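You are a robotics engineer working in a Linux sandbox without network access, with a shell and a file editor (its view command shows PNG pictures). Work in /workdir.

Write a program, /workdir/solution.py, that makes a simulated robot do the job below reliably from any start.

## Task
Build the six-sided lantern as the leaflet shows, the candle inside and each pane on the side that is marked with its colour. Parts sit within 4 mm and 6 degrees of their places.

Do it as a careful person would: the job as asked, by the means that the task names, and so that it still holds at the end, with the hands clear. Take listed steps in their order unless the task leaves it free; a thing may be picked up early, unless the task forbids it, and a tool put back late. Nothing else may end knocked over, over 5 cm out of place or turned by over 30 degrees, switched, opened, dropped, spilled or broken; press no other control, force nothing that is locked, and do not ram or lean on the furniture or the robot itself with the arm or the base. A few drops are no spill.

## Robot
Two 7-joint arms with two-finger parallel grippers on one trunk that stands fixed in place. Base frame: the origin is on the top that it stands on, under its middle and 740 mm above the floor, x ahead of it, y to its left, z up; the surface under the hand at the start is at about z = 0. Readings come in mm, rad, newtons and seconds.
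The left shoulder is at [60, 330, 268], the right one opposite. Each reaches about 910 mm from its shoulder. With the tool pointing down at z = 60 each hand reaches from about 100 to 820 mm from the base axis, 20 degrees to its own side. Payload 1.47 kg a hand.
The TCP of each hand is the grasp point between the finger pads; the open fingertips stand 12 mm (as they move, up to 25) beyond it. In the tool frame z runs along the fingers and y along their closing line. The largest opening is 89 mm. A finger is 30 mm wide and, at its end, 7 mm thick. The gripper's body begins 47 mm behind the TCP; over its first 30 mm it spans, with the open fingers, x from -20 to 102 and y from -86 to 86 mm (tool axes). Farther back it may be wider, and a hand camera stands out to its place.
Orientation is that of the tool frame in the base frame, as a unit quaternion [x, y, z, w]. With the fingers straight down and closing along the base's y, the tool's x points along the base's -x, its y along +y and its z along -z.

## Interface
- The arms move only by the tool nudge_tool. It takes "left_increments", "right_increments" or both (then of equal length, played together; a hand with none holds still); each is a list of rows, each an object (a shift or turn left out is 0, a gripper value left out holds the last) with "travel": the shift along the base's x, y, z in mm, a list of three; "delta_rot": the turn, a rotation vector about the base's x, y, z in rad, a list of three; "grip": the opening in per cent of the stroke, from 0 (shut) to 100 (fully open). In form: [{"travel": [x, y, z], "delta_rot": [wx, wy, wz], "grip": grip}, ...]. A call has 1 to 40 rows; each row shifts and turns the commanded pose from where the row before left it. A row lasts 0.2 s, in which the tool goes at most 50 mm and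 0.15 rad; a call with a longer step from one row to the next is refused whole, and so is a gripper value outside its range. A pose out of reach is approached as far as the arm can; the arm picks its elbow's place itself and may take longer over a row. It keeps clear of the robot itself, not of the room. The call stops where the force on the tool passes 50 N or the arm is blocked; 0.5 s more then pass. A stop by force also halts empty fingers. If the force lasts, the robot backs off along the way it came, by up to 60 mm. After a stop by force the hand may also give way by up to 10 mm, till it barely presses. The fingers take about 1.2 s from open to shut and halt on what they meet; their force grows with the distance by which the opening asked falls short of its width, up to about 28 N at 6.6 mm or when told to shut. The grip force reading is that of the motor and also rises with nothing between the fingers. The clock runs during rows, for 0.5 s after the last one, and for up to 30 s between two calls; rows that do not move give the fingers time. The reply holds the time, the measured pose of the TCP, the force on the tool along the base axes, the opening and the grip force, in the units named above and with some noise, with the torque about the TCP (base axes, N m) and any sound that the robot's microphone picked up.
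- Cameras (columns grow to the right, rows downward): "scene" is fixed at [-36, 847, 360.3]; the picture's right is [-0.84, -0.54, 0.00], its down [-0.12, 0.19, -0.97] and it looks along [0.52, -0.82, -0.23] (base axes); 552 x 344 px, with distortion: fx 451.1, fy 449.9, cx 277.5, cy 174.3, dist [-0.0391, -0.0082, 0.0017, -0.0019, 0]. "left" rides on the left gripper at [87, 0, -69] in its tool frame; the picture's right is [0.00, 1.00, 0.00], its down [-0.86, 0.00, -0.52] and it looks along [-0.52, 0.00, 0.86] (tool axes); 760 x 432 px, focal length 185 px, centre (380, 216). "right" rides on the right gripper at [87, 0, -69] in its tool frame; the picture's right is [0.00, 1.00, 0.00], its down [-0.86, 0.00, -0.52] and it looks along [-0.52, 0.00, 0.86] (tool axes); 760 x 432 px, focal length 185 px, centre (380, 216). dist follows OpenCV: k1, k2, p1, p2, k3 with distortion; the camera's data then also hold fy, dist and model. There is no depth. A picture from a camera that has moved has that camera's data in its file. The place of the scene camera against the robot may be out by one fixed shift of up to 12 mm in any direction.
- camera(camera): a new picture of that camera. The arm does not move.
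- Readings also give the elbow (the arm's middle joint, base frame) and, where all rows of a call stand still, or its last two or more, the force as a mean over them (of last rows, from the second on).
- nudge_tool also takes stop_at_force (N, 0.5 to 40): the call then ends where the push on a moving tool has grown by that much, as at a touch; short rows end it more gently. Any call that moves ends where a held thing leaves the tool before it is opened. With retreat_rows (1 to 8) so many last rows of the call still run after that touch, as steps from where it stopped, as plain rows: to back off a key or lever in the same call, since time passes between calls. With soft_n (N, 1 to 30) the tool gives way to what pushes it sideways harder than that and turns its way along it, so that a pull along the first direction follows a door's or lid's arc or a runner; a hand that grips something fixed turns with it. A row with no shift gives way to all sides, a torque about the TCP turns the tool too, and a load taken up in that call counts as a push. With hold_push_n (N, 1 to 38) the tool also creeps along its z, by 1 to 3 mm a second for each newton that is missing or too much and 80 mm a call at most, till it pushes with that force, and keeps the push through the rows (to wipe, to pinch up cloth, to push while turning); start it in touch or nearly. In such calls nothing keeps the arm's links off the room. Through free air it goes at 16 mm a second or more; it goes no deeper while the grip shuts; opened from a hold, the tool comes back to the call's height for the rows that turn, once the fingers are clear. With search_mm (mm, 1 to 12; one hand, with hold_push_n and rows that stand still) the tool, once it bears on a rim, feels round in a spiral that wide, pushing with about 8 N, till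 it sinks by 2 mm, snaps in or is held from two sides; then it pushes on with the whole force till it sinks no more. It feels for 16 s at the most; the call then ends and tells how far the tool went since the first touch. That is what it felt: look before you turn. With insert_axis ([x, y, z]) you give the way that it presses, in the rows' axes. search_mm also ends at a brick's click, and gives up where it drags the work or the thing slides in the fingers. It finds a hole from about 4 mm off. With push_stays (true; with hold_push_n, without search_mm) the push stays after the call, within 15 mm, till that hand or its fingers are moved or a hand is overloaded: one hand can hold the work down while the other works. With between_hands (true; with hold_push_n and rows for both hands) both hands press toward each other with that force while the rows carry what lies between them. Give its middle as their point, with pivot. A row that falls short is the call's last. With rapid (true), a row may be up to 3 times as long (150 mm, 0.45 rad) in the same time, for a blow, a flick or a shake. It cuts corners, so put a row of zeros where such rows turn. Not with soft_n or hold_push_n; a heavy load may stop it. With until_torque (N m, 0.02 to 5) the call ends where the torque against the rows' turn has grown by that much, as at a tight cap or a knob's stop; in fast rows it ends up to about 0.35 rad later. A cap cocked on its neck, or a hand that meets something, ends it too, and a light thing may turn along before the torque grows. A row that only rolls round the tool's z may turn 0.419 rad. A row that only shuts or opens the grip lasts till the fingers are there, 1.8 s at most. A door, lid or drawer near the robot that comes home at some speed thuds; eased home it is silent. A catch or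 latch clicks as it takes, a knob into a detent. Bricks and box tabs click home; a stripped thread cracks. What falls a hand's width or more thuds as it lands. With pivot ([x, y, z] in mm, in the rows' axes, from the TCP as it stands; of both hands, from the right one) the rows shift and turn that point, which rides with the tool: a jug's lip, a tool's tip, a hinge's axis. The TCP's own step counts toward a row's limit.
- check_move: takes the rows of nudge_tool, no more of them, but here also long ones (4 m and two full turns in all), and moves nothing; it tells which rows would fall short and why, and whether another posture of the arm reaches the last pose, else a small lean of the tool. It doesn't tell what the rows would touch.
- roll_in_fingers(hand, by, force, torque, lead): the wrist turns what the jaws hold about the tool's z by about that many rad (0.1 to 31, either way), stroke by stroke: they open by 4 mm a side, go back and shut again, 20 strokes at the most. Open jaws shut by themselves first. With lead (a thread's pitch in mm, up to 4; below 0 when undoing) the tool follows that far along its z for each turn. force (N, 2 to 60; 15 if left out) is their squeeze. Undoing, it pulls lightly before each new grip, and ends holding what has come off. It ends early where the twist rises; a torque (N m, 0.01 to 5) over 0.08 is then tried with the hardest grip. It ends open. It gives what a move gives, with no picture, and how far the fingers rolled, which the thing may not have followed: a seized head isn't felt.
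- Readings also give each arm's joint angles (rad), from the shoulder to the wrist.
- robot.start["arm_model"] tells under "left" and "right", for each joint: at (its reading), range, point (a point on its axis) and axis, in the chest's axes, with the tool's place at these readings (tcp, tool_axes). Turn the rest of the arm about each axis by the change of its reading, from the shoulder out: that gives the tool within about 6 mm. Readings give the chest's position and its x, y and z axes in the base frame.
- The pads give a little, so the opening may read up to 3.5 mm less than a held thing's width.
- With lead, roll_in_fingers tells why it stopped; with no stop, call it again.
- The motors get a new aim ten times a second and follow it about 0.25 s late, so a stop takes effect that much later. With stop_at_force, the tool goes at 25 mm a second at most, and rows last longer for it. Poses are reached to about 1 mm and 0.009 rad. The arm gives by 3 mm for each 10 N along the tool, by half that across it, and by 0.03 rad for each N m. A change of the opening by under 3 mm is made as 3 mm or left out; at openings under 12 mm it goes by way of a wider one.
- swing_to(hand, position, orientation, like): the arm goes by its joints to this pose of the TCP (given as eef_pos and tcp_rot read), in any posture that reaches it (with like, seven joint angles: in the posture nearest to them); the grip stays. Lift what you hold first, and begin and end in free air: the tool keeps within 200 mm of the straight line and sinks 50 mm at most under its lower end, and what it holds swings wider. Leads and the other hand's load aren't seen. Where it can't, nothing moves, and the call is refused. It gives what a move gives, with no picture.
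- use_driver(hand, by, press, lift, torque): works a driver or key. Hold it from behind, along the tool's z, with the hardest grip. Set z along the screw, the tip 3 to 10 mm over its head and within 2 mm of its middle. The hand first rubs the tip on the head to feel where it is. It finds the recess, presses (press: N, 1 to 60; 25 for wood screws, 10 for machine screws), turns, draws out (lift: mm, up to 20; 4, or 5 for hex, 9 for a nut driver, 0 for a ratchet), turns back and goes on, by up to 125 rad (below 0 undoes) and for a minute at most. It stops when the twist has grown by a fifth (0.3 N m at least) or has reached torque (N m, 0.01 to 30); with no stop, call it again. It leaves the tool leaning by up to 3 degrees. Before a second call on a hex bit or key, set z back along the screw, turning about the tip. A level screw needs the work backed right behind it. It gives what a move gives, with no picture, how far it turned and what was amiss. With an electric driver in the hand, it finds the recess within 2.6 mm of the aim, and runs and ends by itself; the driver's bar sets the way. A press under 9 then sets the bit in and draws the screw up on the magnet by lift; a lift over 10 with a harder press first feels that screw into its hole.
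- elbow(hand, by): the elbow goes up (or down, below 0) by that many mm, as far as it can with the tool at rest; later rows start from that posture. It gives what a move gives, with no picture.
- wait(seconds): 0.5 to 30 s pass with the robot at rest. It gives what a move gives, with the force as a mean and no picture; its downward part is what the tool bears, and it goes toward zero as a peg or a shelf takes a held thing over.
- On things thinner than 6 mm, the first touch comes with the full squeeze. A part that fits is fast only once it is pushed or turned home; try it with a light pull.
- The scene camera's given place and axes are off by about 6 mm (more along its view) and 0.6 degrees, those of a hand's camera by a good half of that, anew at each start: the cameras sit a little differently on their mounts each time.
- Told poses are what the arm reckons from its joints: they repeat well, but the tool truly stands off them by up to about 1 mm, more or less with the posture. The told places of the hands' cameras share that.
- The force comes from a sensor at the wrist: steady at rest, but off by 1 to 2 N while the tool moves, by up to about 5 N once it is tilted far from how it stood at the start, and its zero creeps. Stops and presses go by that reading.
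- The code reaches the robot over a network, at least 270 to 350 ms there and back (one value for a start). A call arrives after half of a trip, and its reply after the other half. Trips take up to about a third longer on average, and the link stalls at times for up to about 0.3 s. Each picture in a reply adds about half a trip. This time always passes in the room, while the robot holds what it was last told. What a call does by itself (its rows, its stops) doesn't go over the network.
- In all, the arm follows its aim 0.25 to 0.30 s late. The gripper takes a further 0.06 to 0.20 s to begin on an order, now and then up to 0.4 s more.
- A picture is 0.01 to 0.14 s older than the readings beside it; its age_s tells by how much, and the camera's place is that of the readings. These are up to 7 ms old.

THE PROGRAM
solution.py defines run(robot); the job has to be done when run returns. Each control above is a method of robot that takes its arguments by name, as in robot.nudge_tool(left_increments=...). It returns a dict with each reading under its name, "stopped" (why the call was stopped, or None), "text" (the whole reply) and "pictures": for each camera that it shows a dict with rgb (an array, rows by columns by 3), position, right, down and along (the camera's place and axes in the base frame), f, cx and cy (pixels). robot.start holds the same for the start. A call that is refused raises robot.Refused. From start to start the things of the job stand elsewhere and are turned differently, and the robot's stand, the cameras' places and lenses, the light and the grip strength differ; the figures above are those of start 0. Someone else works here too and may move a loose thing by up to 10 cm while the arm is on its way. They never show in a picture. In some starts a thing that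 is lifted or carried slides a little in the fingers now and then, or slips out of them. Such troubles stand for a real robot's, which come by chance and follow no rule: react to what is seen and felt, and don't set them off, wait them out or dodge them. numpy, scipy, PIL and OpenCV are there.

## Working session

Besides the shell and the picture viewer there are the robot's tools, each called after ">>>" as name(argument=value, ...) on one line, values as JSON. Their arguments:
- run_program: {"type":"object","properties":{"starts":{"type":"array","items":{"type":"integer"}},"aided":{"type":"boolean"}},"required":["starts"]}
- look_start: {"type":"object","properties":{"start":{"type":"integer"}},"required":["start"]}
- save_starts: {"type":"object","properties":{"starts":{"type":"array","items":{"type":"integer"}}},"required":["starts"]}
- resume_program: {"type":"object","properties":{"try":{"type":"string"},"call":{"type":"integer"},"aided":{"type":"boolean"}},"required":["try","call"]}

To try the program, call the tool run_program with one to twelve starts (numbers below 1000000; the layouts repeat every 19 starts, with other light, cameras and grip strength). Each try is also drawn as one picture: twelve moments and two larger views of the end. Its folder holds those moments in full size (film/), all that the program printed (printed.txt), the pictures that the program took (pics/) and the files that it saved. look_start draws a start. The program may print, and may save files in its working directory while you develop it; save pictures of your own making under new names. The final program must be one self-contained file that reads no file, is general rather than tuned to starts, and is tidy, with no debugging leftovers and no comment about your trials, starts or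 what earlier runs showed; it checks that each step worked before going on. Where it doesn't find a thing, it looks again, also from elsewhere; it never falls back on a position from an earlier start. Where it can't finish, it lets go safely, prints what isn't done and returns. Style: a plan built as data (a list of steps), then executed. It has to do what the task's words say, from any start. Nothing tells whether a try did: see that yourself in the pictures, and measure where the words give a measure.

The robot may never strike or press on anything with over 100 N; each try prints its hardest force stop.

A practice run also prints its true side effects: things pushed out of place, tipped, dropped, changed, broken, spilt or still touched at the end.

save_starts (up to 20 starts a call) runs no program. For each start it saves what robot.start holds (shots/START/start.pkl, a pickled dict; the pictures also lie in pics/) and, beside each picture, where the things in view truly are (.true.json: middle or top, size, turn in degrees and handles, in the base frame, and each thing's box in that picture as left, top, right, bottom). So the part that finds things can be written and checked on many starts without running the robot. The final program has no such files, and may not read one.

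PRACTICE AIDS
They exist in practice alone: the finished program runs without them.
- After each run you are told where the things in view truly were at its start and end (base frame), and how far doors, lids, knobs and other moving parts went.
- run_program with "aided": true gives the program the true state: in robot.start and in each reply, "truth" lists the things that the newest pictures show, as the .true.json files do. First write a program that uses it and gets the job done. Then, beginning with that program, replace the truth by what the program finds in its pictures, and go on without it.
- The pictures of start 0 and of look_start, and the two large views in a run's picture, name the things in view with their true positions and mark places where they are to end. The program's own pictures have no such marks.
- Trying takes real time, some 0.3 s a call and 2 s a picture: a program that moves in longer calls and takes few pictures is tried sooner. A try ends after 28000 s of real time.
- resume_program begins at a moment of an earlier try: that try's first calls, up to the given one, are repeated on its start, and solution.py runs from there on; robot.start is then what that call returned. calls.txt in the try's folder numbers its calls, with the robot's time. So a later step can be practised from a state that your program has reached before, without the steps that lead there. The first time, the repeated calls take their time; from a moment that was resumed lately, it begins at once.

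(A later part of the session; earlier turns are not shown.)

```bash
cd /workdir && cat src/a_head.py src/e_hands.py
```

```text
"""Builds the six-sided lantern: candle, six posts, six panes, roof.

Every part is found with the hand cameras by fitting its known shape to the pictures. Lengths are in mm, angles
in degrees, and a place is a 4 x 4 matrix in the base frame.
"""
from collections import namedtuple
from contextlib import suppress
from dataclasses import dataclass
from functools import cache, cached_property, partial
from itertools import chain, islice, permutations, product
from weakref import proxy

import cv2
import numpy as np
from scipy.ndimage import gaussian_filter, gaussian_filter1d
from scipy.spatial import ConvexHull, cKDTree
from scipy.spatial.transform import Rotation


# ---------------------------------------------------------------- places

def place(x=0.0, y=0.0, z=0.0, yaw=0.0):
    return twist([x, y, z, 0, 0, yaw])


def twist(step):
    """The place given by a shift and a rotation vector."""
    return frame(Rotation.from_rotvec(np.array(step[3:], float), degrees=True).as_matrix(), step[:3])


def frame(axes, origin):
    out = np.eye(4)
    out[:3, :3], out[:3, 3] = axes, origin
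    return out


def untwist(at):
    return np.r_[at[:3, 3], Rotation.from_matrix(at[:3, :3]).as_rotvec(degrees=True)]


def inverse(at):
    return frame(at[:3, :3].T, -at[:3, :3].T @ at[:3, 3])


def apply(at, points):
    return np.asarray(points, float) @ at[:3, :3].T + at[:3, 3]


def yaw_of(at):
    return np.degrees(np.arctan2(at[1, 0], at[0, 0]))


def lean_of(at):
    return np.degrees(np.arccos(min(1.0, abs(at[2, 2]))))


def wrap(angle, period=360):
    return (angle + period / 2) % period - period / 2


def gap(a, b):
    """Level distance between two places."""
    return np.linalg.norm(a[:2, 3] - b[:2, 3])


def unit(vector):
    return vector / (np.linalg.norm(vector) + 1e-9)


def ring(radius, z, corners=24):
    turn = np.arange(corners) * 2 * np.pi / corners
    return np.column_stack([radius * np.cos(turn), radius * np.sin(turn), np.full(corners, float(z))])


def oblong(x0, x1, half_y, z):
    return np.array([[x0, -half_y, z], [x1, -half_y, z], [x1, half_y, z], [x0, half_y, z]], float)


def block(x, y, z):
    return np.array([[a, b, c] for a in x for b in y for c in z], float)



# ---------------------------------------------------------------- moving

TOOL_DOWN = np.diag([-1.0, 1.0, -1.0, 1.0])
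STROKE = 89.0
TRAVEL_HEIGHT = 280.0
MEETING = np.array([420.0, 0.0, 250.0])         # where the hands show and pass things to each other
LEAFLET_FOOT = 480.0        # the leaflet stands at least this far ahead, and leans back from there
OPEN_FROM = 280.0           # this far ahead a hand can turn any way without meeting the trunk
TRUNK_ROOM = 150.0          # the least distance of an elbow from the trunk's axis
ELBOW_ROOM = 130.0          # what stands beside the robot is unknown, so the elbows stay this close or as they began
EXTRA_ROOMS = {0: 0, 60: 200, 300: 1500}        # how much farther out they may go if need be, and the cost of that


class Trouble(Exception):
    """A step did not go as planned."""


class NoWay(Trouble):
    """As things stand, a move cannot even be begun."""


def tool_at(spot, heading, z=None):
    """The tool pointing down at this spot, its camera looking along the heading."""
    return place(spot[0], spot[1], spot[2] if z is None else z, heading) @ TOOL_DOWN


def nodded(angle):
    """Turns the tool about the line along which its fingers close, lifting its camera."""
    return twist([0, 0, 0, 0, angle, 0])


def heading_of(tool):
    _, _, z, w = Rotation.from_matrix((tool @ TOOL_DOWN)[:3, :3]).as_quat()
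    return np.degrees(2 * np.arctan2(z, w))


def raised(at, by):
    return place(z=by) @ at


def at_height(at, z):
    return raised(at, z - at[2, 3])


def blend(a, b, share):
    turn = Rotation.from_matrix(b[:3, :3] @ a[:3, :3].T).as_rotvec()
    return frame(Rotation.from_rotvec(turn * share).as_matrix() @ a[:3, :3], a[:3, 3] + (b[:3, 3] - a[:3, 3]) * share)


def straight(a, b, step=40.0, turn=7.0):
    change = untwist(inverse(a) @ b)
    count = int(max(1, np.ceil(np.linalg.norm(change[:3]) / step), np.ceil(np.linalg.norm(change[3:]) / turn)))
    return [blend(a, b, (k + 1) / count) for k in range(count)]


def through(corners, **pace):
    return [at for a, b in zip(corners, corners[1:]) for at in straight(a, b, **pace)]


def drawn_back(at):
    return place(min(0.0, LEAFLET_FOOT - at[0, 3])) @ at


def way_out(at, height):
    """The corners of a path from a place up to that height, and back till the hand's load is clear of the leaflet."""
    over = at_height(at, max(at[2, 3], height))
    return [at, over, drawn_back(over)]


def way_into_the_open(at):
    """The corners of a path to where a swing needs no detour round the trunk, on which the elbow would go far out."""
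    *corners, last = way_out(at, TRAVEL_HEIGHT + 50)
    return corners + [place(max(0.0, OPEN_FROM - last[0, 3])) @ last]


def rows_along(start, path):
    return [{"travel": (b[:3, 3] - a[:3, 3]).tolist(),
             "delta_rot": Rotation.from_matrix(b[:3, :3] @ a[:3, :3].T).as_rotvec().tolist()}
            for a, b in zip([start] + path, path)]


class Arm:
    """The links of one arm. Like the robot, it follows a path with the least turning of its joints."""

    def __init__(self, model, chest):
        self.zero, self.limits = np.array(model["at"]), np.array(model["range"])
        self.points = np.add(model["point"], chest)
        self.axes = model["axis"] / np.linalg.norm(model["axis"], axis=1, keepdims=True)
        tool_axes = Rotation.from_matrix(np.transpose(model["tool_axes"])).as_matrix()
        self.tool = frame(tool_axes, np.add(model["tcp"], chest))

    def links(self, joints):
        """The tool's place, and a point on each joint's axis with that axis."""
        moved, points, axes = np.eye(4), [], []
        for point, axis, change in zip(self.points, self.axes, joints - self.zero):
            points.append(apply(moved, point))
            axes.append(moved[:3, :3] @ axis)
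            turn = cv2.Rodrigues(axis * change)[0]
            moved = moved @ frame(turn, point - turn @ point)
        return moved @ self.tool, np.array(points), np.array(axes)

    def solve(self, joints, goal, slack=0.0):
        """The posture near this one that reaches the goal with the elbow up and elbow and wrist bent, or None."""
        for _ in range(30):
            tool, points, axes = self.links(joints)
            miss = np.r_[(goal[:3, 3] - tool[:3, 3]) / 1000, cv2.Rodrigues(goal[:3, :3] @ tool[:3, :3].T)[0].ravel()]
            if np.linalg.norm(miss) < 0.001:
                free = (joints > self.limits[:, 0] + 0.05) & (joints < self.limits[:, 1] - 0.05)
                easy = min(1.2 - abs(joints[1]), joints[3] - 0.7, joints[5] - 0.4) > -slack
                return joints if free.all() and easy and np.hypot(*points[3, :2]) > TRUNK_ROOM else None
            step = np.linalg.pinv(np.vstack([np.cross(axes, tool[:3, 3] - points).T / 1000, axes.T])) @ miss
            joints = joints + step / max(1, abs(step).max() / 0.2)
        return None

    def sticks_out(self, joints):
        """How far the elbow's housing stands out sideways past the shoulder."""
        _, points, axes = self.links(joints)
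        outward, hub = np.sign(points[0, 1]), points[3] - 115 * axes[3]
        rim = outward * hub[1] + 45 * np.hypot(axes[3, 0], axes[3, 2])
        return max(rim, outward * points[2, 1] + 60) - abs(points[0, 1])

    def follows(self, joints, path, room, slack=0.0):
        """Whether the arm gets along the path from this posture with that much room for its elbow."""
        for goal in path:
            joints = self.solve(joints, goal, slack)
            if joints is None or self.sticks_out(joints) > room:
                return False
        return True


class Hand:
    """One arm with its gripper and camera. Its places are those that its camera reckons with."""

    def __init__(self, robot, name, readings):
        self.robot, self.name, self.readings = robot, name, readings
        self.side = 1 if name == "left" else -1
        self.arm = Arm(robot.start["arm_model"][name], robot.start["chest position"])
        self.shoulder = self.arm.points[0, :2]
        self.mount = np.eye(4)
        self.offset = np.zeros(3)
        self.part = self.grasp = None                       # the part in the fingers, and how it was picked up
        self.known = self.seemed = self.held = None         # its place in the tool frame: see hold and has_slid
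        self.elbow_room = max(ELBOW_ROOM, self.arm.sticks_out(np.array(self.read("joint angles"))))

    def read(self, what):
        return self.readings[f"{self.name}_{what}"]

    @property
    def at(self):
        return frame(Rotation.from_quat(self.read("tcp_rot")).as_matrix(), self.offset + self.read("eef_pos"))

    def aside(self, by=330):
        return tool_at([430, self.side * by, 330], 180)

    def level(self, back):
        """The tool pointing across to the other hand's side, that far back from where it would pass a part."""
        return tool_at(MEETING + [0, self.side * (back - 40), 0], self.side * 90) @ nodded(90)

    def polar(self, at):
        x, y = at[:2, 3] - self.shoulder
        return np.hypot(x, y), np.degrees(np.arctan2(y, x))

    def wrist(self, at):
        """The wrist's turn from the middle of its range, where the camera looks back at the shoulder."""
        return wrap(heading_of(at) - self.polar(at)[1] - 180)

    def looking_at(self, at, wrist, z):
        """The tool over a place with the wrist turned by that much, so that its camera has a good view of it."""
        heading = self.polar(at)[1] + 180 - self.side * wrist
        return tool_at(at[:3, 3] + 30 * place(yaw=heading)[:3, 0], heading, z)

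    def arc(self, a, b, step=40.0, turn=7.5):
        """A path round the shoulder on which the wrist does not pass its stop."""
        ends = np.array([[*self.polar(at), at[2, 3], self.wrist(at)] for at in (a, b)])
        leans = [inverse(tool_at(at[:3, 3], heading_of(at))) @ at for at in (a, b)]
        radius, azimuth, z, wrist = ends[1] - ends[0]
        length = np.linalg.norm([radius, np.radians(azimuth) * ends[:, 0].max(), z])
        angle = np.hypot(azimuth + wrist, np.linalg.norm(untwist(inverse(leans[0]) @ leans[1])[3:]))
        count = int(max(1, np.ceil(length / step), np.ceil(angle / turn)))
        path = []
        for share in (np.arange(count) + 1) / count:
            radius, azimuth, z, wrist = ends[0] + (ends[1] - ends[0]) * share
            spot = np.r_[self.shoulder + radius * place(yaw=azimuth)[:2, 0], z]
            path.append(tool_at(spot, azimuth + wrist + 180) @ blend(*leans, share))
        return path

    def route(self, a, b, **pace):
        """The path between two places: up if need be, across at a safe height and short of the leaflet, and down."""
        up, down = way_out(a, TRAVEL_HEIGHT), way_out(b, TRAVEL_HEIGHT)[::-1]
        across = [drawn_back(at) for at in self.arc(up[-1], down[0], **pace)]
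        return through(up, **pace) + across + through(down, **pace)

    def posture(self, path, extra_room=0):
        """Joint angles at the path's beginning from which the arm can follow it with its elbow tucked in, or None."""
        azimuth, wrist = np.radians([self.polar(path[0])[1], self.wrist(path[0])])
        for swivel in (0, 0.4, -0.4, 0.8, -0.8, 1.2, -1.2, 1.6, -1.6):
            seed = np.array([-self.side * azimuth + swivel, 0, -swivel, 1.9, 0, 1.25, self.side * wrist])
            joints = self.arm.solve(seed, path[0])
            if joints is not None and self.arm.follows(joints, path, self.elbow_room + extra_room):
                return joints
        return None

    def swing(self, path, joints=None):
        """Brings the hand up, and over to the high place where a path begins, in a posture that suits that path."""
        goal = path[0]
        for extra_room in EXTRA_ROOMS:
            joints = self.posture(path, extra_room) if joints is None else joints
        if joints is None:
            raise Trouble(f"the {self.name} arm does not reach there")
        self.rise()
        try:
            reply = self.robot.swing_to(hand=self.name, position=goal[:3, 3].tolist(), like=joints.tolist(),
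                                        orientation=Rotation.from_matrix(goal[:3, :3]).as_quat().tolist())
        except self.robot.Refused as refusal:
            raise Trouble(f"the {self.name} arm cannot swing there ({refusal})")
        self.readings.update(reply)
        if reply["stopped"]:
            raise Trouble(f"the {self.name} arm did not get there ({reply['stopped']})")

    def send(self, rows, opening=None, **options):
        """Plays the rows, and returns why they were stopped, if they were."""
        if opening is not None:
            rows = [dict(row, grip=float(np.clip(100 * opening / STROKE, 0, 100))) for row in rows]
        for first in range(0, len(rows), 40):
            reply = self.robot.nudge_tool(**{f"{self.name}_increments": rows[first:first + 40]}, **options)
            self.readings.update(reply)
            if reply["stopped"]:
                return reply["stopped"]
        return None

    def follow(self, path, opening=None):
        stopped = self.send(rows_along(self.at, path) + [{"travel": [0, 0, 0]}] * 2, opening)
        miss = untwist(inverse(path[-1]) @ self.at)
        if stopped or np.linalg.norm(miss[:3]) > 15 or np.linalg.norm(miss[3:]) > 4:
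            raise Trouble(f"the {self.name} arm did not get there ({stopped or 'out of reach'})")

    def manages(self, path, extra_room):
        """Whether the arm gets along the path as it stands, which may be a little beyond what was planned."""
        return self.arm.follows(np.array(self.read("joint angles")), path, self.elbow_room + extra_room + 15, 0.12)

    def travel(self, goal):
        """Goes to the goal by a safe way, changing the arm's posture if that keeps the elbow tucked in."""
        path = self.arc(self.at, goal, 25) if gap(self.at, goal) < 25 else self.route(self.at, goal)
        up, down = way_into_the_open(self.at), way_into_the_open(goal)[::-1]
        for extra_room in EXTRA_ROOMS:
            if self.manages(path, extra_room):
                return self.follow(path)
            joints = self.posture(down[:1] + through(down), extra_room)
            if joints is not None:
                self.follow(through(up, step=25))
                self.swing(down, joints)
                return self.follow(through(down, step=25))
        raise Trouble(f"the {self.name} arm cannot get there with this grip")

    def rise(self, step=40.0):
        if self.at[2, 3] < TRAVEL_HEIGHT - 10:
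            self.glide(at_height(self.at, TRAVEL_HEIGHT), step=step)

    def glide(self, goal, opening=None, step=25.0):
        self.follow(straight(self.at, goal, step), opening)

    def settle(self, goal, within=0.3):
        """Comes to the goal as closely as the joints allow."""
        for attempt in range(5):
            miss = untwist(inverse(self.at) @ goal)
            if np.linalg.norm(miss[:2]) < within + 0.04 * attempt and abs(miss[2]) < 1 and abs(miss[3:]).max() < 0.35:
                return
            self.glide(goal, step=12)
        if np.linalg.norm(self.at[:3, 3] - goal[:3, 3]) > 3:
            raise Trouble(f"the {self.name} arm is held back")

    def shift(self, by, step, opening=None, **options):
        """A straight move from the commanded place, which leaves a sideways press as it is."""
        count = int(max(1, np.ceil(np.linalg.norm(by) / step)))
        return self.send([{"travel": (np.array(by, float) / count).tolist()}] * count, opening, **options)

    def feel(self, by, step, force, **options):
        """Shifts by that much or till it touches, and tells whether it touched."""
        return self.shift(by, step, stop_at_force=force, **options) is not None

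    def feel_down(self, by, step, force, **options):
        return by > 0.2 and self.feel([0, 0, -by], step, force, **options)

    def lower(self, goal, guarded):
        """Comes down to the goal, feeling its way over the last stretch; tells whether it got there untouched."""
        self.glide(raised(goal, np.clip(self.at[2, 3] - goal[2, 3], 0, guarded)))
        return not self.feel_down(self.at[2, 3] - goal[2, 3], 5, 5)

    def push_home(self, goal, depth):
        """Pushes the part down into a seat that deep, yielding sideways at its mouth.

        Returns how far it stays short of the goal, or None if it meets nothing.
        """
        def short():
            return self.at[2, 3] - goal[2, 3]
        touched = (self.feel_down(short() - max(depth - 20, -7), 1.5, 10, soft_n=1)
                   or self.feel_down(short() - 8, 4, 8) or self.feel_down(short() + 7, 1.5, 8))
        return short() if touched else None

    def withdraw(self):
        """Takes a level hand back from the meeting place and aside."""
        if lean_of(self.at) > 70:
            self.glide(self.level(130))
            path = self.arc(self.at, self.aside())
            if self.manages(path, 0):
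                self.follow(path)
            else:
                self.swing(path[-1:])

    def can_follow(self, path):
        reply = self.robot.check_move(**{f"{self.name}_increments": rows_along(self.at, path)})
        return f"{self.name} hand would fall short" not in reply

    def grip(self, opening):
        self.send([{}], opening)

    def close_on(self, goal, out, grasp):
        """Feels its way in to a grip and closes, or else backs out. Across a part it first finds what that lies on."""
        growth, self.grasp = finger_length(grasp.width) - finger_length(grasp.opening), grasp
        touched = self.feel(goal[:3, 3] - self.at[:3, 3] - (growth + 5) * grasp.across * out, 5 - 2 * grasp.across, 5)
        if not touched or grasp.across and (self.at[:3, 3] - goal[:3, 3]) @ out < 4:
            if grasp.across:
                self.shift(growth * out, 3)
            else:
                self.settle(goal)
            self.grip(0)
            if self.holds():
                return True
            self.grip(grasp.opening)
        self.shift(60 * out, 10)
        return False

    def holds(self):
        return abs(self.read("opening") - self.grasp.width) < min(4, self.grasp.width / 2)

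    def let_go(self):
        self.part.left_at, self.part = self.at, None
        self.grip(self.grasp.opening)

    def look(self):
        view = View(self.robot.camera(camera=self.name)["pictures"][self.name], self.mount, self.read("opening"))
        self.offset = view.tool[:3, 3] - self.read("eef_pos")
        return view

    def hold(self, held, seemed=None):
        """Notes the part's place in the tool frame and, after an inspection, where the hand's own camera put it."""
        self.known = self.held = held
        self.seemed = seemed

    def has_slid(self, view, others):
        """Whether the part has moved in the fingers by more than their own camera can follow.

        That camera is a poor judge along the tool's x, so there it leaves alone what an inspection has shown.
        """
        if not self.holds():
            raise Trouble("it slipped out of the fingers")
        seems, inspected = fit_in_hand(view, self.part, self.known, others), self.seemed is not None
        expected = [self.known, self.seemed] if inspected else [self.known]
        if seems is None or min(np.linalg.norm(seems[:3, 3] - at[:3, 3]) for at in expected) > 4:
            return True
        change = untwist(seems @ inverse(self.known))
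        self.held = twist(change * [0, 1, 1, 1, 0, 1] if inspected else change) @ self.known
        return False
```

```bash
cd /workdir && cat src/f_world.py
```

```text
# ---------------------------------------------------------------- what stands on the table

@dataclass
class Kind:
    name: str
    shape: Shape            # as it is seen from close by
    standing: Shape         # as it is seen on a plinth or holder
    rough: Shape            # as it is seen when it may lie anyhow
    tone: str
    rolls: bool
    period: int             # the turn after which it is the same again
    grip: float             # the TCP's height above its foot
    width: float            # what the jaws close on
    opening: float          # the jaws' gap on the way in
    turns: dict             # the headings that the hand may have against it, each with its cost
    tries: list             # rounds of shifts along and across the hand, and turns, with which it is offered to a seat
    lying_grips: range      # how far from its foot it may be picked up when it lies
    low_grip: float         # up to where such a grip leaves room for the other hand


ANY_TURN = dict.fromkeys(range(0, 360, 15), 0)
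GROOVE_IN_SIGHT = {30: 0, 60: 0, 90: 40, -30: 0, -60: 0, -90: 40}       # at a right angle the jaws may twist a post
POST_TURNS = {**GROOVE_IN_SIGHT, **dict.fromkeys((0, 120, 150, 180, -150, -120), 60)}


def in_rounds(*offsets):
    """Rounds of tries. Each begins at the place that is seen; the later ones go on with two offsets, both ways."""
    both_ways = [tuple(sign * value for value in offset) for offset in offsets for sign in (1, -1)]
    return [2 * [(0, 0, 0)]] + [[(0, 0, 0)] + both_ways[k:k + 4] for k in range(0, len(both_ways), 4)]


SHIFTS = in_rounds((1.2, 0, 0), (0, 1.2, 0), (2.5, 0, 0), (0, 2.5, 0), (4, 0, 0))
TWISTS = in_rounds((2.5, 0, 0), (0, 0, 4), (0, 0, 8), (0, 2, 0), (2.5, 0, 4), (2.5, 0, -4), (0, 0, 12), (5, 0, 0))
KINDS = {kind.name: kind for kind in (
    Kind("candle", CANDLE, CANDLE, CANDLE, "wax", rolls=True, period=45, grip=42, width=38, opening=62,
         turns=ANY_TURN, tries=SHIFTS, lying_grips=range(0, 45, 11), low_grip=0),
    Kind("post", POST, standing_post_shape(), round_post_shape(), "brass", rolls=True, period=360, grip=107, width=18,
         opening=36, turns=POST_TURNS, tries=TWISTS, lying_grips=range(11, 122, 11), low_grip=55),
    Kind("pane", PANE, loose_pane_shape(), PANE, "glass", rolls=False, period=180, grip=90, width=4, opening=22,
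         turns={0: 0, 180: 0}, tries=SHIFTS, lying_grips=range(10, 99, 11), low_grip=43),
    Kind("roof", ROOF, ROOF, ROOF, "brass", rolls=False, period=60, grip=95, width=20.4, opening=45,
         turns=ANY_TURN, tries=SHIFTS, lying_grips=range(0), low_grip=0))}

# A place for a part on a thing, and how far the part sinks into it.
Seat = namedtuple("Seat", "thing local depth")


class Part:
    """A part of the kit. It lies at its local place on a thing, or is on its way."""

    def __init__(self, kind, home):
        self.kind, self.home = KINDS[kind], home
        self.colour, self.thing, self.local = None, None, None
        self.fitted, self.in_doubt, self.failures, self.evidence = False, False, 0, 0.0
        self.left_at, self.missed_at = None, []         # where a hand last had it, and where grips on it failed
        self.laid_at = []                               # where it has been set down on the table
        self.searches = 0                               # how often it has been looked for since it was last touched
        self.views = []                                 # those that show it, if it has gone astray
        self.move_to(home.thing, home.local)

    def move_to(self, thing, local=None):
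        if self.thing:
            self.thing.parts.remove(self)
        self.thing, self.local = thing, local
        if thing:
            thing.parts.append(self)

    @property
    def at(self):
        return self.thing.at @ self.local

    @property
    def middle(self):
        return self.at @ place(*self.kind.rough.filling.mean(0))

    @property
    def tone(self):
        return self.colour or self.kind.tone


class Thing:
    """What stands on the table as one: a plinth or holder with the parts in it, or a part by itself."""

    def __init__(self, name, body, period):
        self.name, self.body, self.period = name, body, period
        self.at, self.parts = None, []
        self.freedom = np.array([1, 1, 0, 0, 0, period > 0], float)

    def shape(self, without=None):
        shape = Shape().add(self.body, np.eye(4))
        for part in self.parts:
            if part is not without:
                shape.add(part.kind.standing, part.local)
        return shape


class Table:
    def __init__(self):
        self.plinth = Thing("plinth", plinth_shape(), 60)
        self.ground = Thing("table", Shape(), 0)            # bears the parts that have gone astray
        self.ground.at = np.eye(4)
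        self.things, self.parts, self.marks = [self.plinth], [], None
        for thing, kind, slots, depth in ((Thing("roof", Shape(), 60), "roof", [np.eye(4)], 0),
                                          (Thing("post holder", POST_HOLDER, 180), "post", POST_SLOTS, TENON),
                                          (Thing("pane holder", PANE_HOLDER, 180), "pane", PANE_SLOTS, 16),
                                          (Thing("candle", Shape(), 0), "candle", [np.eye(4)], 0)):
            self.things.append(thing)
            self.parts += [Part(kind, Seat(thing, slot, depth)) for slot in slots]

    def shape(self, without=None):
        """All that has been found, in the base frame, but for one thing or part."""
        shape = Shape()
        for thing in self.things + [self.ground]:
            if thing.at is not None and thing is not without:
                shape.add(thing.shape(without), thing.at)
        return shape

    @property
    def span(self):
        """From where to where along y the kit stands; beyond that the table may end, or there may be a wall."""
        middles = [thing.at[1, 3] for thing in self.things]
        return min(middles) - 100, max(middles) + 80

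    def overhang(self, points):
        return abs(points[:, 1] - points[:, 1].clip(*self.span)).max()

    def spare(self, kind, colour=None):
        """The parts of that kind and colour which are not yet in the lantern."""
        return [part for part in self.parts
                if not part.fitted and part.kind.name == kind and colour in (None, part.colour)]

    def free_seats(self, step):
        """The step's seats that are still empty; of the sides, the one with its mark next to the last part."""
        fitted = [part for part in self.plinth.parts if part.fitted]
        places = [at for k, at in enumerate(step.seats) if not step.colour or self.marks[k] == step.colour]
        places = [at for at in places if all(part.kind.name != step.kind or gap(part.local, at) > 5 for part in fitted)]
        if step.colour:
            places = [min(places, key=lambda at: gap(at, fitted[-1].local))]
        return [Seat(self.plinth, at, step.depth) for at in places]

    def search(self, views, thing, near=False, calibrated=True):
        """The best fit of a thing to the views, anywhere or near its last place; None if none is good.

        Before the cameras are calibrated it is fitted to one view only, in which it may seem to float or be sunk.
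        """
        shape, others = thing.shape(), self.shape(without=thing)
        area, yaws = WORK_AREA, np.arange(0, max(thing.period, 5), 5)
        if near:
            area = thing.at[:2, 3] + np.array([[-140], [140]])
            yaws = yaw_of(thing.at) + (np.arange(-45, 46, 5) if thing.period else yaws)
        freedom, found = thing.freedom + [0, 0, 0.5 * (not calibrated), 0, 0, 0], []
        for at in likely_places(views, shape, area, yaws):
            best = best_views(views, shape, at, others, 2 if calibrated else 1)
            one = fit_in_turn(best, shape, snap(best[:1], shape, [at], others, 8 * thing.freedom), others, freedom)
            if one.share > 0.65 and one.count >= 30:
                edge_match = one.share * one.count / (one.count + 50)
                found.append((edge_match + colour_match(best, shape, one.at, others), one))
        return max(found, key=lambda pair: pair[0])[1] if found else None

    def track(self, view, thing, load):
        """Brings a thing's place up to date from one view, and tells whether it was seen."""
        shape, others = thing.shape(), self.shape(without=thing).add(load, view.tool)
        found = fit([view], shape, snap([view], shape, [thing.at], others, 7 * thing.freedom, toll=2), others,
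                    4 * thing.freedom)
        if found.share > (0.6 if thing.period else 0.45) and found.count >= 15:
            thing.at = found.at
        return thing.at is found.at or not shape.solids

    def locate(self, views, part, guesses):
        """The best fit of a single part to the views, near one of these places; the earlier ones are likelier."""
        shape, others = part.kind.shape, self.shape(without=part)
        freedom = np.array([1, 1, 3, 2, 2, 2 * (part.kind.name != "candle")])
        starts = [snap(views, shape, [at], others, [0, 0, 2, 0, 0, 0]) for at in guesses]
        fits = [fit(views, shape, at, others, freedom) for at in starts]
        return fits[np.argmax([found.share - 0.02 * k for k, found in enumerate(fits)])]

    def sits(self, views, part):
        """Whether the views show the part down in its seat."""
        found = self.locate(views, part, [raised(part.at, z) for z in range(0, 17, 4)])
        miss = untwist(inverse(part.at) @ found.at)
        colour = colour_votes(views, [part.tone], apply(part.at, part.kind.rough.filling), self.shape(without=part))[0]
        return found.share > 0.65 and colour > 0.25 and np.linalg.norm(miss[:3]) < 3.5 and np.linalg.norm(miss[3:]) < 5

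    def find_seated(self, views, part, seats):
        """Tells whether the views show a part in one of these seats, and notes that."""
        for seat in seats:
            part.move_to(seat.thing, seat.local)
            found, before = self.search(views, seat.thing, near=seat.depth > 0), seat.thing.at
            seat.thing.at = found.at if found else before
            if self.sits(best_views(views, part.kind.shape, part.at, self.shape(without=part), 3), part):
                part.fitted = seat.thing is self.plinth
                return True
            seat.thing.at = seat.thing.at if seat.depth else before
        part.move_to(None)
        return False

    def find_stray(self, views, part, seats, least_worth):
        """Tells whether the views show a part anywhere and anyhow, perhaps askew in a seat, and notes that."""
        kind, others = part.kind, self.shape(without=part)
        known = [other for other in self.parts if other.thing and other is not part]
        maps = [unexplained(view, part, known) for view in views]
        spots = [apply(seat.thing.at @ seat.local, kind.rough.corners.mean(0)) for seat in seats]
        spots += blobs(views, maps, part.left_at)
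        trials = [fill_blob(views, maps, kind.rough, spot, aloft) for spot, aloft in product(spots, (2, 150))]
        most, found = max(votes for _, votes in trials), []
        for at, votes in trials:
            if votes > 0:
                best = best_views(views, kind.rough, at, others)
                found.append((fit_loose(best, kind, at, others), best, 0.2 * votes / most))

        def worth(one):
            return worth_of(*one[:2], part, others) + one[2]

        found = [(best_nearby(*one[:2], part, others), *one[1:]) for one in sorted(found, key=worth)[-2:]]
        best = max(found, key=worth, default=None)
        if best and worth(best) > least_worth and best[0].share > 0.6:
            self.note_stray(part, best[1], best[0].at)
        return part.thing is self.ground

    def note_stray(self, part, views, at):
        part.views, points, others = views, part.kind.rough.filling, self.shape(without=part)
        at = levelled(views, part.kind.rough, at, others)
        if part.kind.name == "post" and lean_of(at) < 60:
            at = turned_by_grooves(views, at, others)
        lifted = [raised(at, by) for by in np.arange(0, 6, 0.5)]
        sunk = [-min(others.clearance(apply(at, points)).min(), apply(at, points)[:, 2].min(), 0) for at in lifted]
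        part.move_to(self.ground, lifted[np.argmin(sunk + 0.1 * np.arange(len(sunk)))])

    def track_stray(self, view, part):
        """Brings a stray part's place up to date with one more view, and tells whether that shows it."""
        views, others = part.views[-5:] + [view], self.shape(without=part)
        at = fit_loose(views, part.kind, part.at, others, reaches=(2.5, 1.5, 1, 1)).at
        self.note_stray(part, views, at)
        return fit([view], part.kind.rough, at, others, np.ones(6), reaches=(1.5, 1)).share > 0.4

    def read_grooves(self, view):
        """A post stands in its slot either way round; the notches in its top tell which."""
        for post in self.parts:
            if post.kind.name == "post" and post.thing is post.home.thing:
                if view.shows(apply(post.at, np.vstack(NOTCHES)), Shape(), self.shape(without=post)).all():
                    post.evidence += notch_contrast(view, post.at)
                if post.evidence < 0:
                    post.local, post.evidence = post.local @ place(yaw=180), -post.evidence
                    post.home = post.home._replace(local=post.home.local @ place(yaw=180))

    def read_colours(self, views):
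        """Reads the colours of the plinth's marks and of the panes, and tells whether they are all clear."""
        panes = self.spare("pane")
        marks = [apply(self.plinth.at @ place(yaw=60 * k + 30), MARK) for k in range(6)]
        faces = [(apply(pane.at, PANE_FACE), self.shape(without=pane)) for pane in panes]
        others = self.shape(without=self.plinth)
        self.marks = two_of_each([colour_votes(views, MARK_TONES, mark, others) for mark in marks])
        colours = two_of_each([colour_votes(views, COLOURS, *face) for face in faces])
        if not (self.marks and colours):
            return False
        for k, (pane, colour) in enumerate(zip(panes, colours)):
            pane.colour = colour
            self.plinth.body.patch(MARK_TONES[COLOURS.index(self.marks[k])], apply(place(yaw=60 * k + 30), MARK))
        return True


# ---------------------------------------------------------------- choosing a grip

# In the part's frame: the tool's place and the direction from which it comes. A grip serves to "seat" the part, to
# "pass" it to the other hand, or only to "move" it to where there is more room.
Grip = namedtuple("Grip", "tool out across purpose width opening cost")
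Way = namedtuple("Way", "hand part grip seat joints path")
CAMERA_HOUSING = block(np.linspace(62, 106, 5), np.linspace(-24, 24, 5), np.linspace(-150, -56, 9))
TILTS = {0: 0, -10: 25, -20: 60, -30: 110, -36: 170, 10: 40, 20: 80}
WRIST_RANGE = 140.0
OTHER_SHOULDER_ROOM = 235.0
BASE_REACH = 105.0          # the leaflet stands at least this far behind the middle of the plinth or a holder


def grips_from_above(part):
    kind, up = part.kind, np.array([0, 0, 1])
    for (turn, turn_cost), (tilt, tilt_cost) in product(kind.turns.items(), TILTS.items()):
        tool = tool_at([0, 0, kind.grip], turn) @ nodded(tilt)
        yield Grip(tool, up, False, "seat", kind.width, kind.opening, turn_cost + tilt_cost)
        for shift in (0, 7, -7, 14, -14, 21, -21) if kind.name == "pane" and part.thing.name == "table" else ():
            yield Grip(place(shift, 0, 16) @ tool, up, False, "move", kind.width, 14, 400 + 3 * abs(shift) + tilt_cost)


def grips_from_across(part):
    """Grips on a part that lies, with the fingertips no deeper than what it lies on."""
    kind, length = part.kind, part.kind.rough.corners[:, 2].max()
    for reverse, from_foot, tilt, play in product((False, True), kind.lying_grips, (0, 20, 40, -20), (18, 9)):
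        end, height = (end_for_end(np.eye(4), length), length - from_foot) if reverse else (np.eye(4), from_foot)
        passes = tilt == 0 and height <= kind.low_grip and (kind.name == "pane" or not reverse)
        cost = 300 + kind.low_grip - height if passes else 600 + abs(from_foot - np.mean(kind.lying_grips))
        cost += 2 * abs(tilt) + 8 * (18 - play)
        (x, y, _), up = (part.at @ end)[2, :3], part.at[2, :3]
        for turn in np.degrees(np.arctan2(y, x)) + np.arange(-30, 31, 15) if kind.rolls else range(0, 360, 90):
            depth, width, _ = np.ptp(apply(place(yaw=-turn), kind.rough.corners), axis=0)
            tips = [depth / 2 - min(depth, 35) + 16 * abs(np.sin(np.radians(tilt))), 0, height + 12 * np.sign(tilt)]
            tool = end @ place(yaw=turn) @ tool_at(tips, 0) @ nodded(90 + tilt) @ place(z=-finger_length(width))
            out = unit(up - up @ tool[:3, 1] * tool[:3, 1])
            yield Grip(tool, out, True, "pass" if passes else "move", width, width + play, cost)


@cache
def whole_hand(opening):
    return gripper_shape(opening).solid(CAMERA_HOUSING)


def room_for(hand_shape, tool, obstacles):
    """How near the hand at that place comes to these points; below 0 where they are inside it."""
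    points = apply(inverse(tool), obstacles)
    points = points[(points[:, 2] < 45) & (np.linalg.norm(points, axis=1) < 220)]
    return hand_shape.clearance(points).min(initial=99)


def crowding(hand_shape, tool, obstacles):
    """The cost of coming nearer to the obstacles than is comfortable."""
    room = room_for(hand_shape, tool, obstacles)
    return 40 * max(0.0, 8 - room) + 120 * max(0.0, -1 - room)


def kit_points(table, part):
    """Points on all the kit but this part."""
    shape = table.shape(without=part)
    others = [apply(other.at, other.kind.rough.filling) for other in table.parts if other.thing and other is not part]
    return np.vstack([shape.edges[::2, 0], shape.corners, *others])


def robot_points(hands):
    """Points on the robot's columns."""
    columns = [(*hand.shoulder, 70) for hand in hands] + [(0, 0, 45)]
    return np.vstack([ring(radius, z) + [x, y, 0] for x, y, radius in columns for z in range(10, 340, 25)])


def leaflet_points(table, at, reach):
    """Points on the leaflet if it stood as near as it can behind something of that reach at this place."""
    x, y = at[:2, 3]
    foot = max(x + reach, LEAFLET_FOOT, (table.plinth.at[0, 3] + BASE_REACH) * (abs(y - table.plinth.at[1, 3]) < 150))
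    wall = block([foot], y + np.arange(-150, 151, 20), range(0, 260, 20))
    return wall + np.outer(wall[:, 2], [0.5, 0, 0])


def room_points(table, part, hands):
    """Points on the robot, on a hand that holds the part out, and on the leaflet behind the part and the plinth."""
    return np.vstack([robot_points(hands), *(apply(hand.at, CAMERA_HOUSING) for hand in hands if hand.part),
                      leaflet_points(table, part.at, 100 if part.kind.name == "roof" else 55),
                      leaflet_points(table, table.plinth.at, BASE_REACH)])


def is_blocked(hand_shape, tool, kit, solids):
    """Whether the hand at that place would be in the table or in the kit."""
    corners = apply(tool, hand_shape.corners)
    return min(corners[:, 2].min(), solids.clearance(corners).min(), room_for(hand_shape, tool, kit)) < -1.5


def grips_by_cost(table, part, seats, hands):
    """All the ways to get the part from where it is to one of the seats, the most comfortable first."""
    astray, kit, solids = part.thing is table.ground, kit_points(table, part), table.shape(without=part)
    obstacles = np.vstack([kit, room_points(table, part, hands)])
    at_seat = np.vstack([kit[kit[:, 2] < POST_TOP + 20], robot_points(hands),
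                         leaflet_points(table, seats[0].thing.at, BASE_REACH)])
    turned = [seat._replace(local=seat.local @ place(yaw=yaw))
              for seat in seats for yaw in range(0, 360, part.kind.period)]
    found = []
    for grip in [*grips_from_above(part), *(grips_from_across(part) if astray else ())]:
        start, opened, shut = part.at @ grip.tool, whole_hand(round(grip.opening) - 3), whole_hand(round(grip.width))
        if min(-start[2, 2], part.at[2, :3] @ grip.out) < 0.55:
            continue
        stages = [(opened, 2), (shut, 2), (opened, 20), (opened, 45)]
        if astray and any(is_blocked(shape, backed_off(part, grip, by), kit, solids) for shape, by in stages):
            continue
        start_cost = grip.cost + crowding(opened, start, obstacles) + lean_of(start) * (1 + 2 * astray)
        start_cost += 150 * sum(abs(untwist(inverse(start) @ at)).max() < 8 for at in part.missed_at)
        for hand, other in (hands, hands[::-1]):
            if grip.purpose != "seat":
                seat, end = None, hand.level(0) if grip.purpose == "pass" else at_height(start, TRAVEL_HEIGHT)
                shoulder_room = max(hand.polar(seat.thing.at @ seat.local)[0] for seat in seats)
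            else:
                seat = min(turned, key=lambda seat: abs(hand.wrist(seat.thing.at @ seat.local @ grip.tool)))
                end = seat.thing.at @ seat.local @ grip.tool
                shoulder_room = other.polar(end)[0]
            wrist = max(abs(hand.wrist(at)) for at in (start, end))
            awkward = wrist > WRIST_RANGE or min(shoulder_room, other.polar(start)[0]) < OTHER_SHOULDER_ROOM
            if not hand.part and (astray or not awkward):
                reach = max(hand.polar(start)[0] - other.polar(start)[0], 0) + 0.2 * hand.polar(end)[0]
                end_cost = max(crowding(shape, end, at_seat) for shape in (opened, shut))
                cost = start_cost + end_cost + 0.5 * wrist + reach + 400 * awkward
                found.append((cost, hand, grip, seat, end))
    return sorted(found, key=lambda way: way[0])


def backed_off(part, grip, by):
    """The tool's place that far from the grip, on the line along which it comes."""
    return part.at @ place(*by * grip.out) @ grip.tool


def ways(table, part, seats, hands, highest_cost=2500):
    """Yields the grips that an arm can carry through, with a liking for those which keep its elbow tucked in."""
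    options, given = grips_by_cost(table, part, seats, hands), set()
    trials = [(option[0] + toll, k, room) for k, option in enumerate(options) for room, toll in EXTRA_ROOMS.items()]
    for cost, k, extra_room in sorted(trials)[:500]:
        _, hand, grip, seat, end = options[k]
        near = backed_off(part, grip, 75)
        over = at_height(near, max(TRAVEL_HEIGHT, near[2, 3] + 30))
        path = [over] + straight(over, near, 60) + [backed_off(part, grip, 0), near, over]
        onward = hand.route(over, end, step=70, turn=25) if seat else []
        joints = hand.posture(path + onward, extra_room) if cost < highest_cost and k not in given else None
        if joints is not None:
            given.add(k)
            yield Way(hand, part, grip, seat, joints, path if any(one.part for one in hands) else path + onward)


def clear_places(table, hand, hands):
    """Yields places for the tool at which the part that it holds rests on the table, the roomiest first.

    A lying part should not point at the shoulder, or the wrist could not turn far enough to stand it up.
    """
    x, _, z = hand.held[:3, 2]
    nod = nodded(wrap(np.degrees(np.arctan2(z, x)) + 90 * (not hand.grasp.across), 180))
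    load, hand_shape = apply(hand.held, hand.part.kind.rough.filling[::4]), whole_hand(round(hand.grasp.opening))
    obstacles, solids = np.vstack([kit_points(table, hand.part), robot_points(hands)]), table.shape(without=hand.part)
    from_above, found = cKDTree(obstacles[:, :2]), []
    for radius, azimuth, wrist in product(range(260, 560, 20), range(-40, 80, 5), range(-120, 121, 30)):
        outward = place(yaw=-hand.side * azimuth)[:2, 0]
        tool = tool_at(hand.shoulder + radius * outward, 180 + wrist - hand.side * azimuth, 0) @ nod
        part = apply(tool, load)
        points = np.vstack([part, apply(tool, hand_shape.corners)])
        if 170 < points[:, 0].min() and points[:, 0].max() < LEAFLET_FOOT:
            room = min(from_above.query(points[:, :2])[0].min(), 45)
            cost = 0.02 * gap(tool, hand.at) + 0.03 * abs(wrist) + 20 * ((tool @ hand.held)[:2, 2] @ outward < -0.2)
            cost += 15 * any(gap(tool, at) < 60 for at in hand.part.laid_at) + 0.4 * table.overhang(part)
            found.append((cost - room, raised(tool, -points[:, 2].min())))
    for _, tool in sorted(found, key=lambda one: one[0]):
        room = min(room_for(hand_shape, tool, obstacles), solids.clearance(apply(tool, load)).min())
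        if room > 6 and hand.posture(straight(at_height(tool, TRAVEL_HEIGHT), tool, 70)) is not None:
            yield tool


def level_room(points, obstacles):
    """How much room these points have on average, seen from above."""
    return np.minimum(cKDTree(obstacles[:, :2]).query(points[:, :2])[0], 45).mean()


def shoves(table, part, hands):
    """Yields ways to shove a part that cannot be gripped to where it has more room, the most promising first."""
    body, solids, kit = apply(part.at, part.kind.rough.filling), table.shape(without=part), kit_points(table, part)
    obstacles, middle = np.vstack([kit, room_points(table, part, hands)]), body.mean(0)
    finger, found = whole_hand(0), []
    least = min(solids.clearance(body).min(), 0) - 2
    stances = [tool_at([0, 0, 16 * abs(np.sin(np.radians(tilt)))], turn) @ nodded(tilt) @ place(z=-finger_length(0))
               for turn, tilt in product(range(0, 360, 90), (0, -25, 25, 45))]
    for bearing, length in product(range(0, 360, 15), (45, 75, 110)):
        along = place(yaw=bearing)[:3, 0]
        if any(solids.clearance(body + by * along).min() < least for by in range(15, length + 1, 15)):
            continue
        if middle[0] + length * along[0] < 130:
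            continue
        shoved = body + length * along
        gain = level_room(shoved, obstacles) - 0.05 * length - 0.2 * table.overhang(shoved)
        for tip, aside in product({1, DECK + 3, max(1, middle[2] - 10)}, (0, -12, 12)):
            track = place(*middle[:2], tip, bearing) @ place(y=aside)
            ahead = apply(inverse(track), body)
            ahead = ahead[(abs(ahead[:, 1]) < 10) & (ahead[:, 2] > 1)]
            for stance in stances if len(ahead) else ():
                start = track @ place(ahead[:, 0].min() - 26) @ stance
                tried = sum(gap(start, at) < 20 for at in part.missed_at)
                cost = 0.1 * abs(aside) + 0.03 * abs(tip - middle[2]) + 0.15 * lean_of(start) + 30 * tried
                found.append((cost - gain, start, along, length))
    for _, start, along, length in sorted(found, key=lambda one: one[0]):
        line = [frame(start[:3, :3], start[:3, 3] + by * along) for by in np.linspace(0, length + 15, 6)]
        meets = min(room_for(finger, at, body) for at in line[1:4]) < -0.5 < room_for(finger, start, body) - 3
        if meets and not any(is_blocked(finger, at, obstacles, solids) for at in line + [raised(start, 40)]):
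            path = [at_height(line[0], TRAVEL_HEIGHT), *line, at_height(line[-1], TRAVEL_HEIGHT)]
            for hand in sorted(hands, key=lambda hand: abs(hand.polar(start)[0] - 380)):
                joints = hand.posture(path) if abs(hand.wrist(start)) < WRIST_RANGE else None
                if joints is not None:
                    yield Way(hand, part, None, None, joints, path)
```

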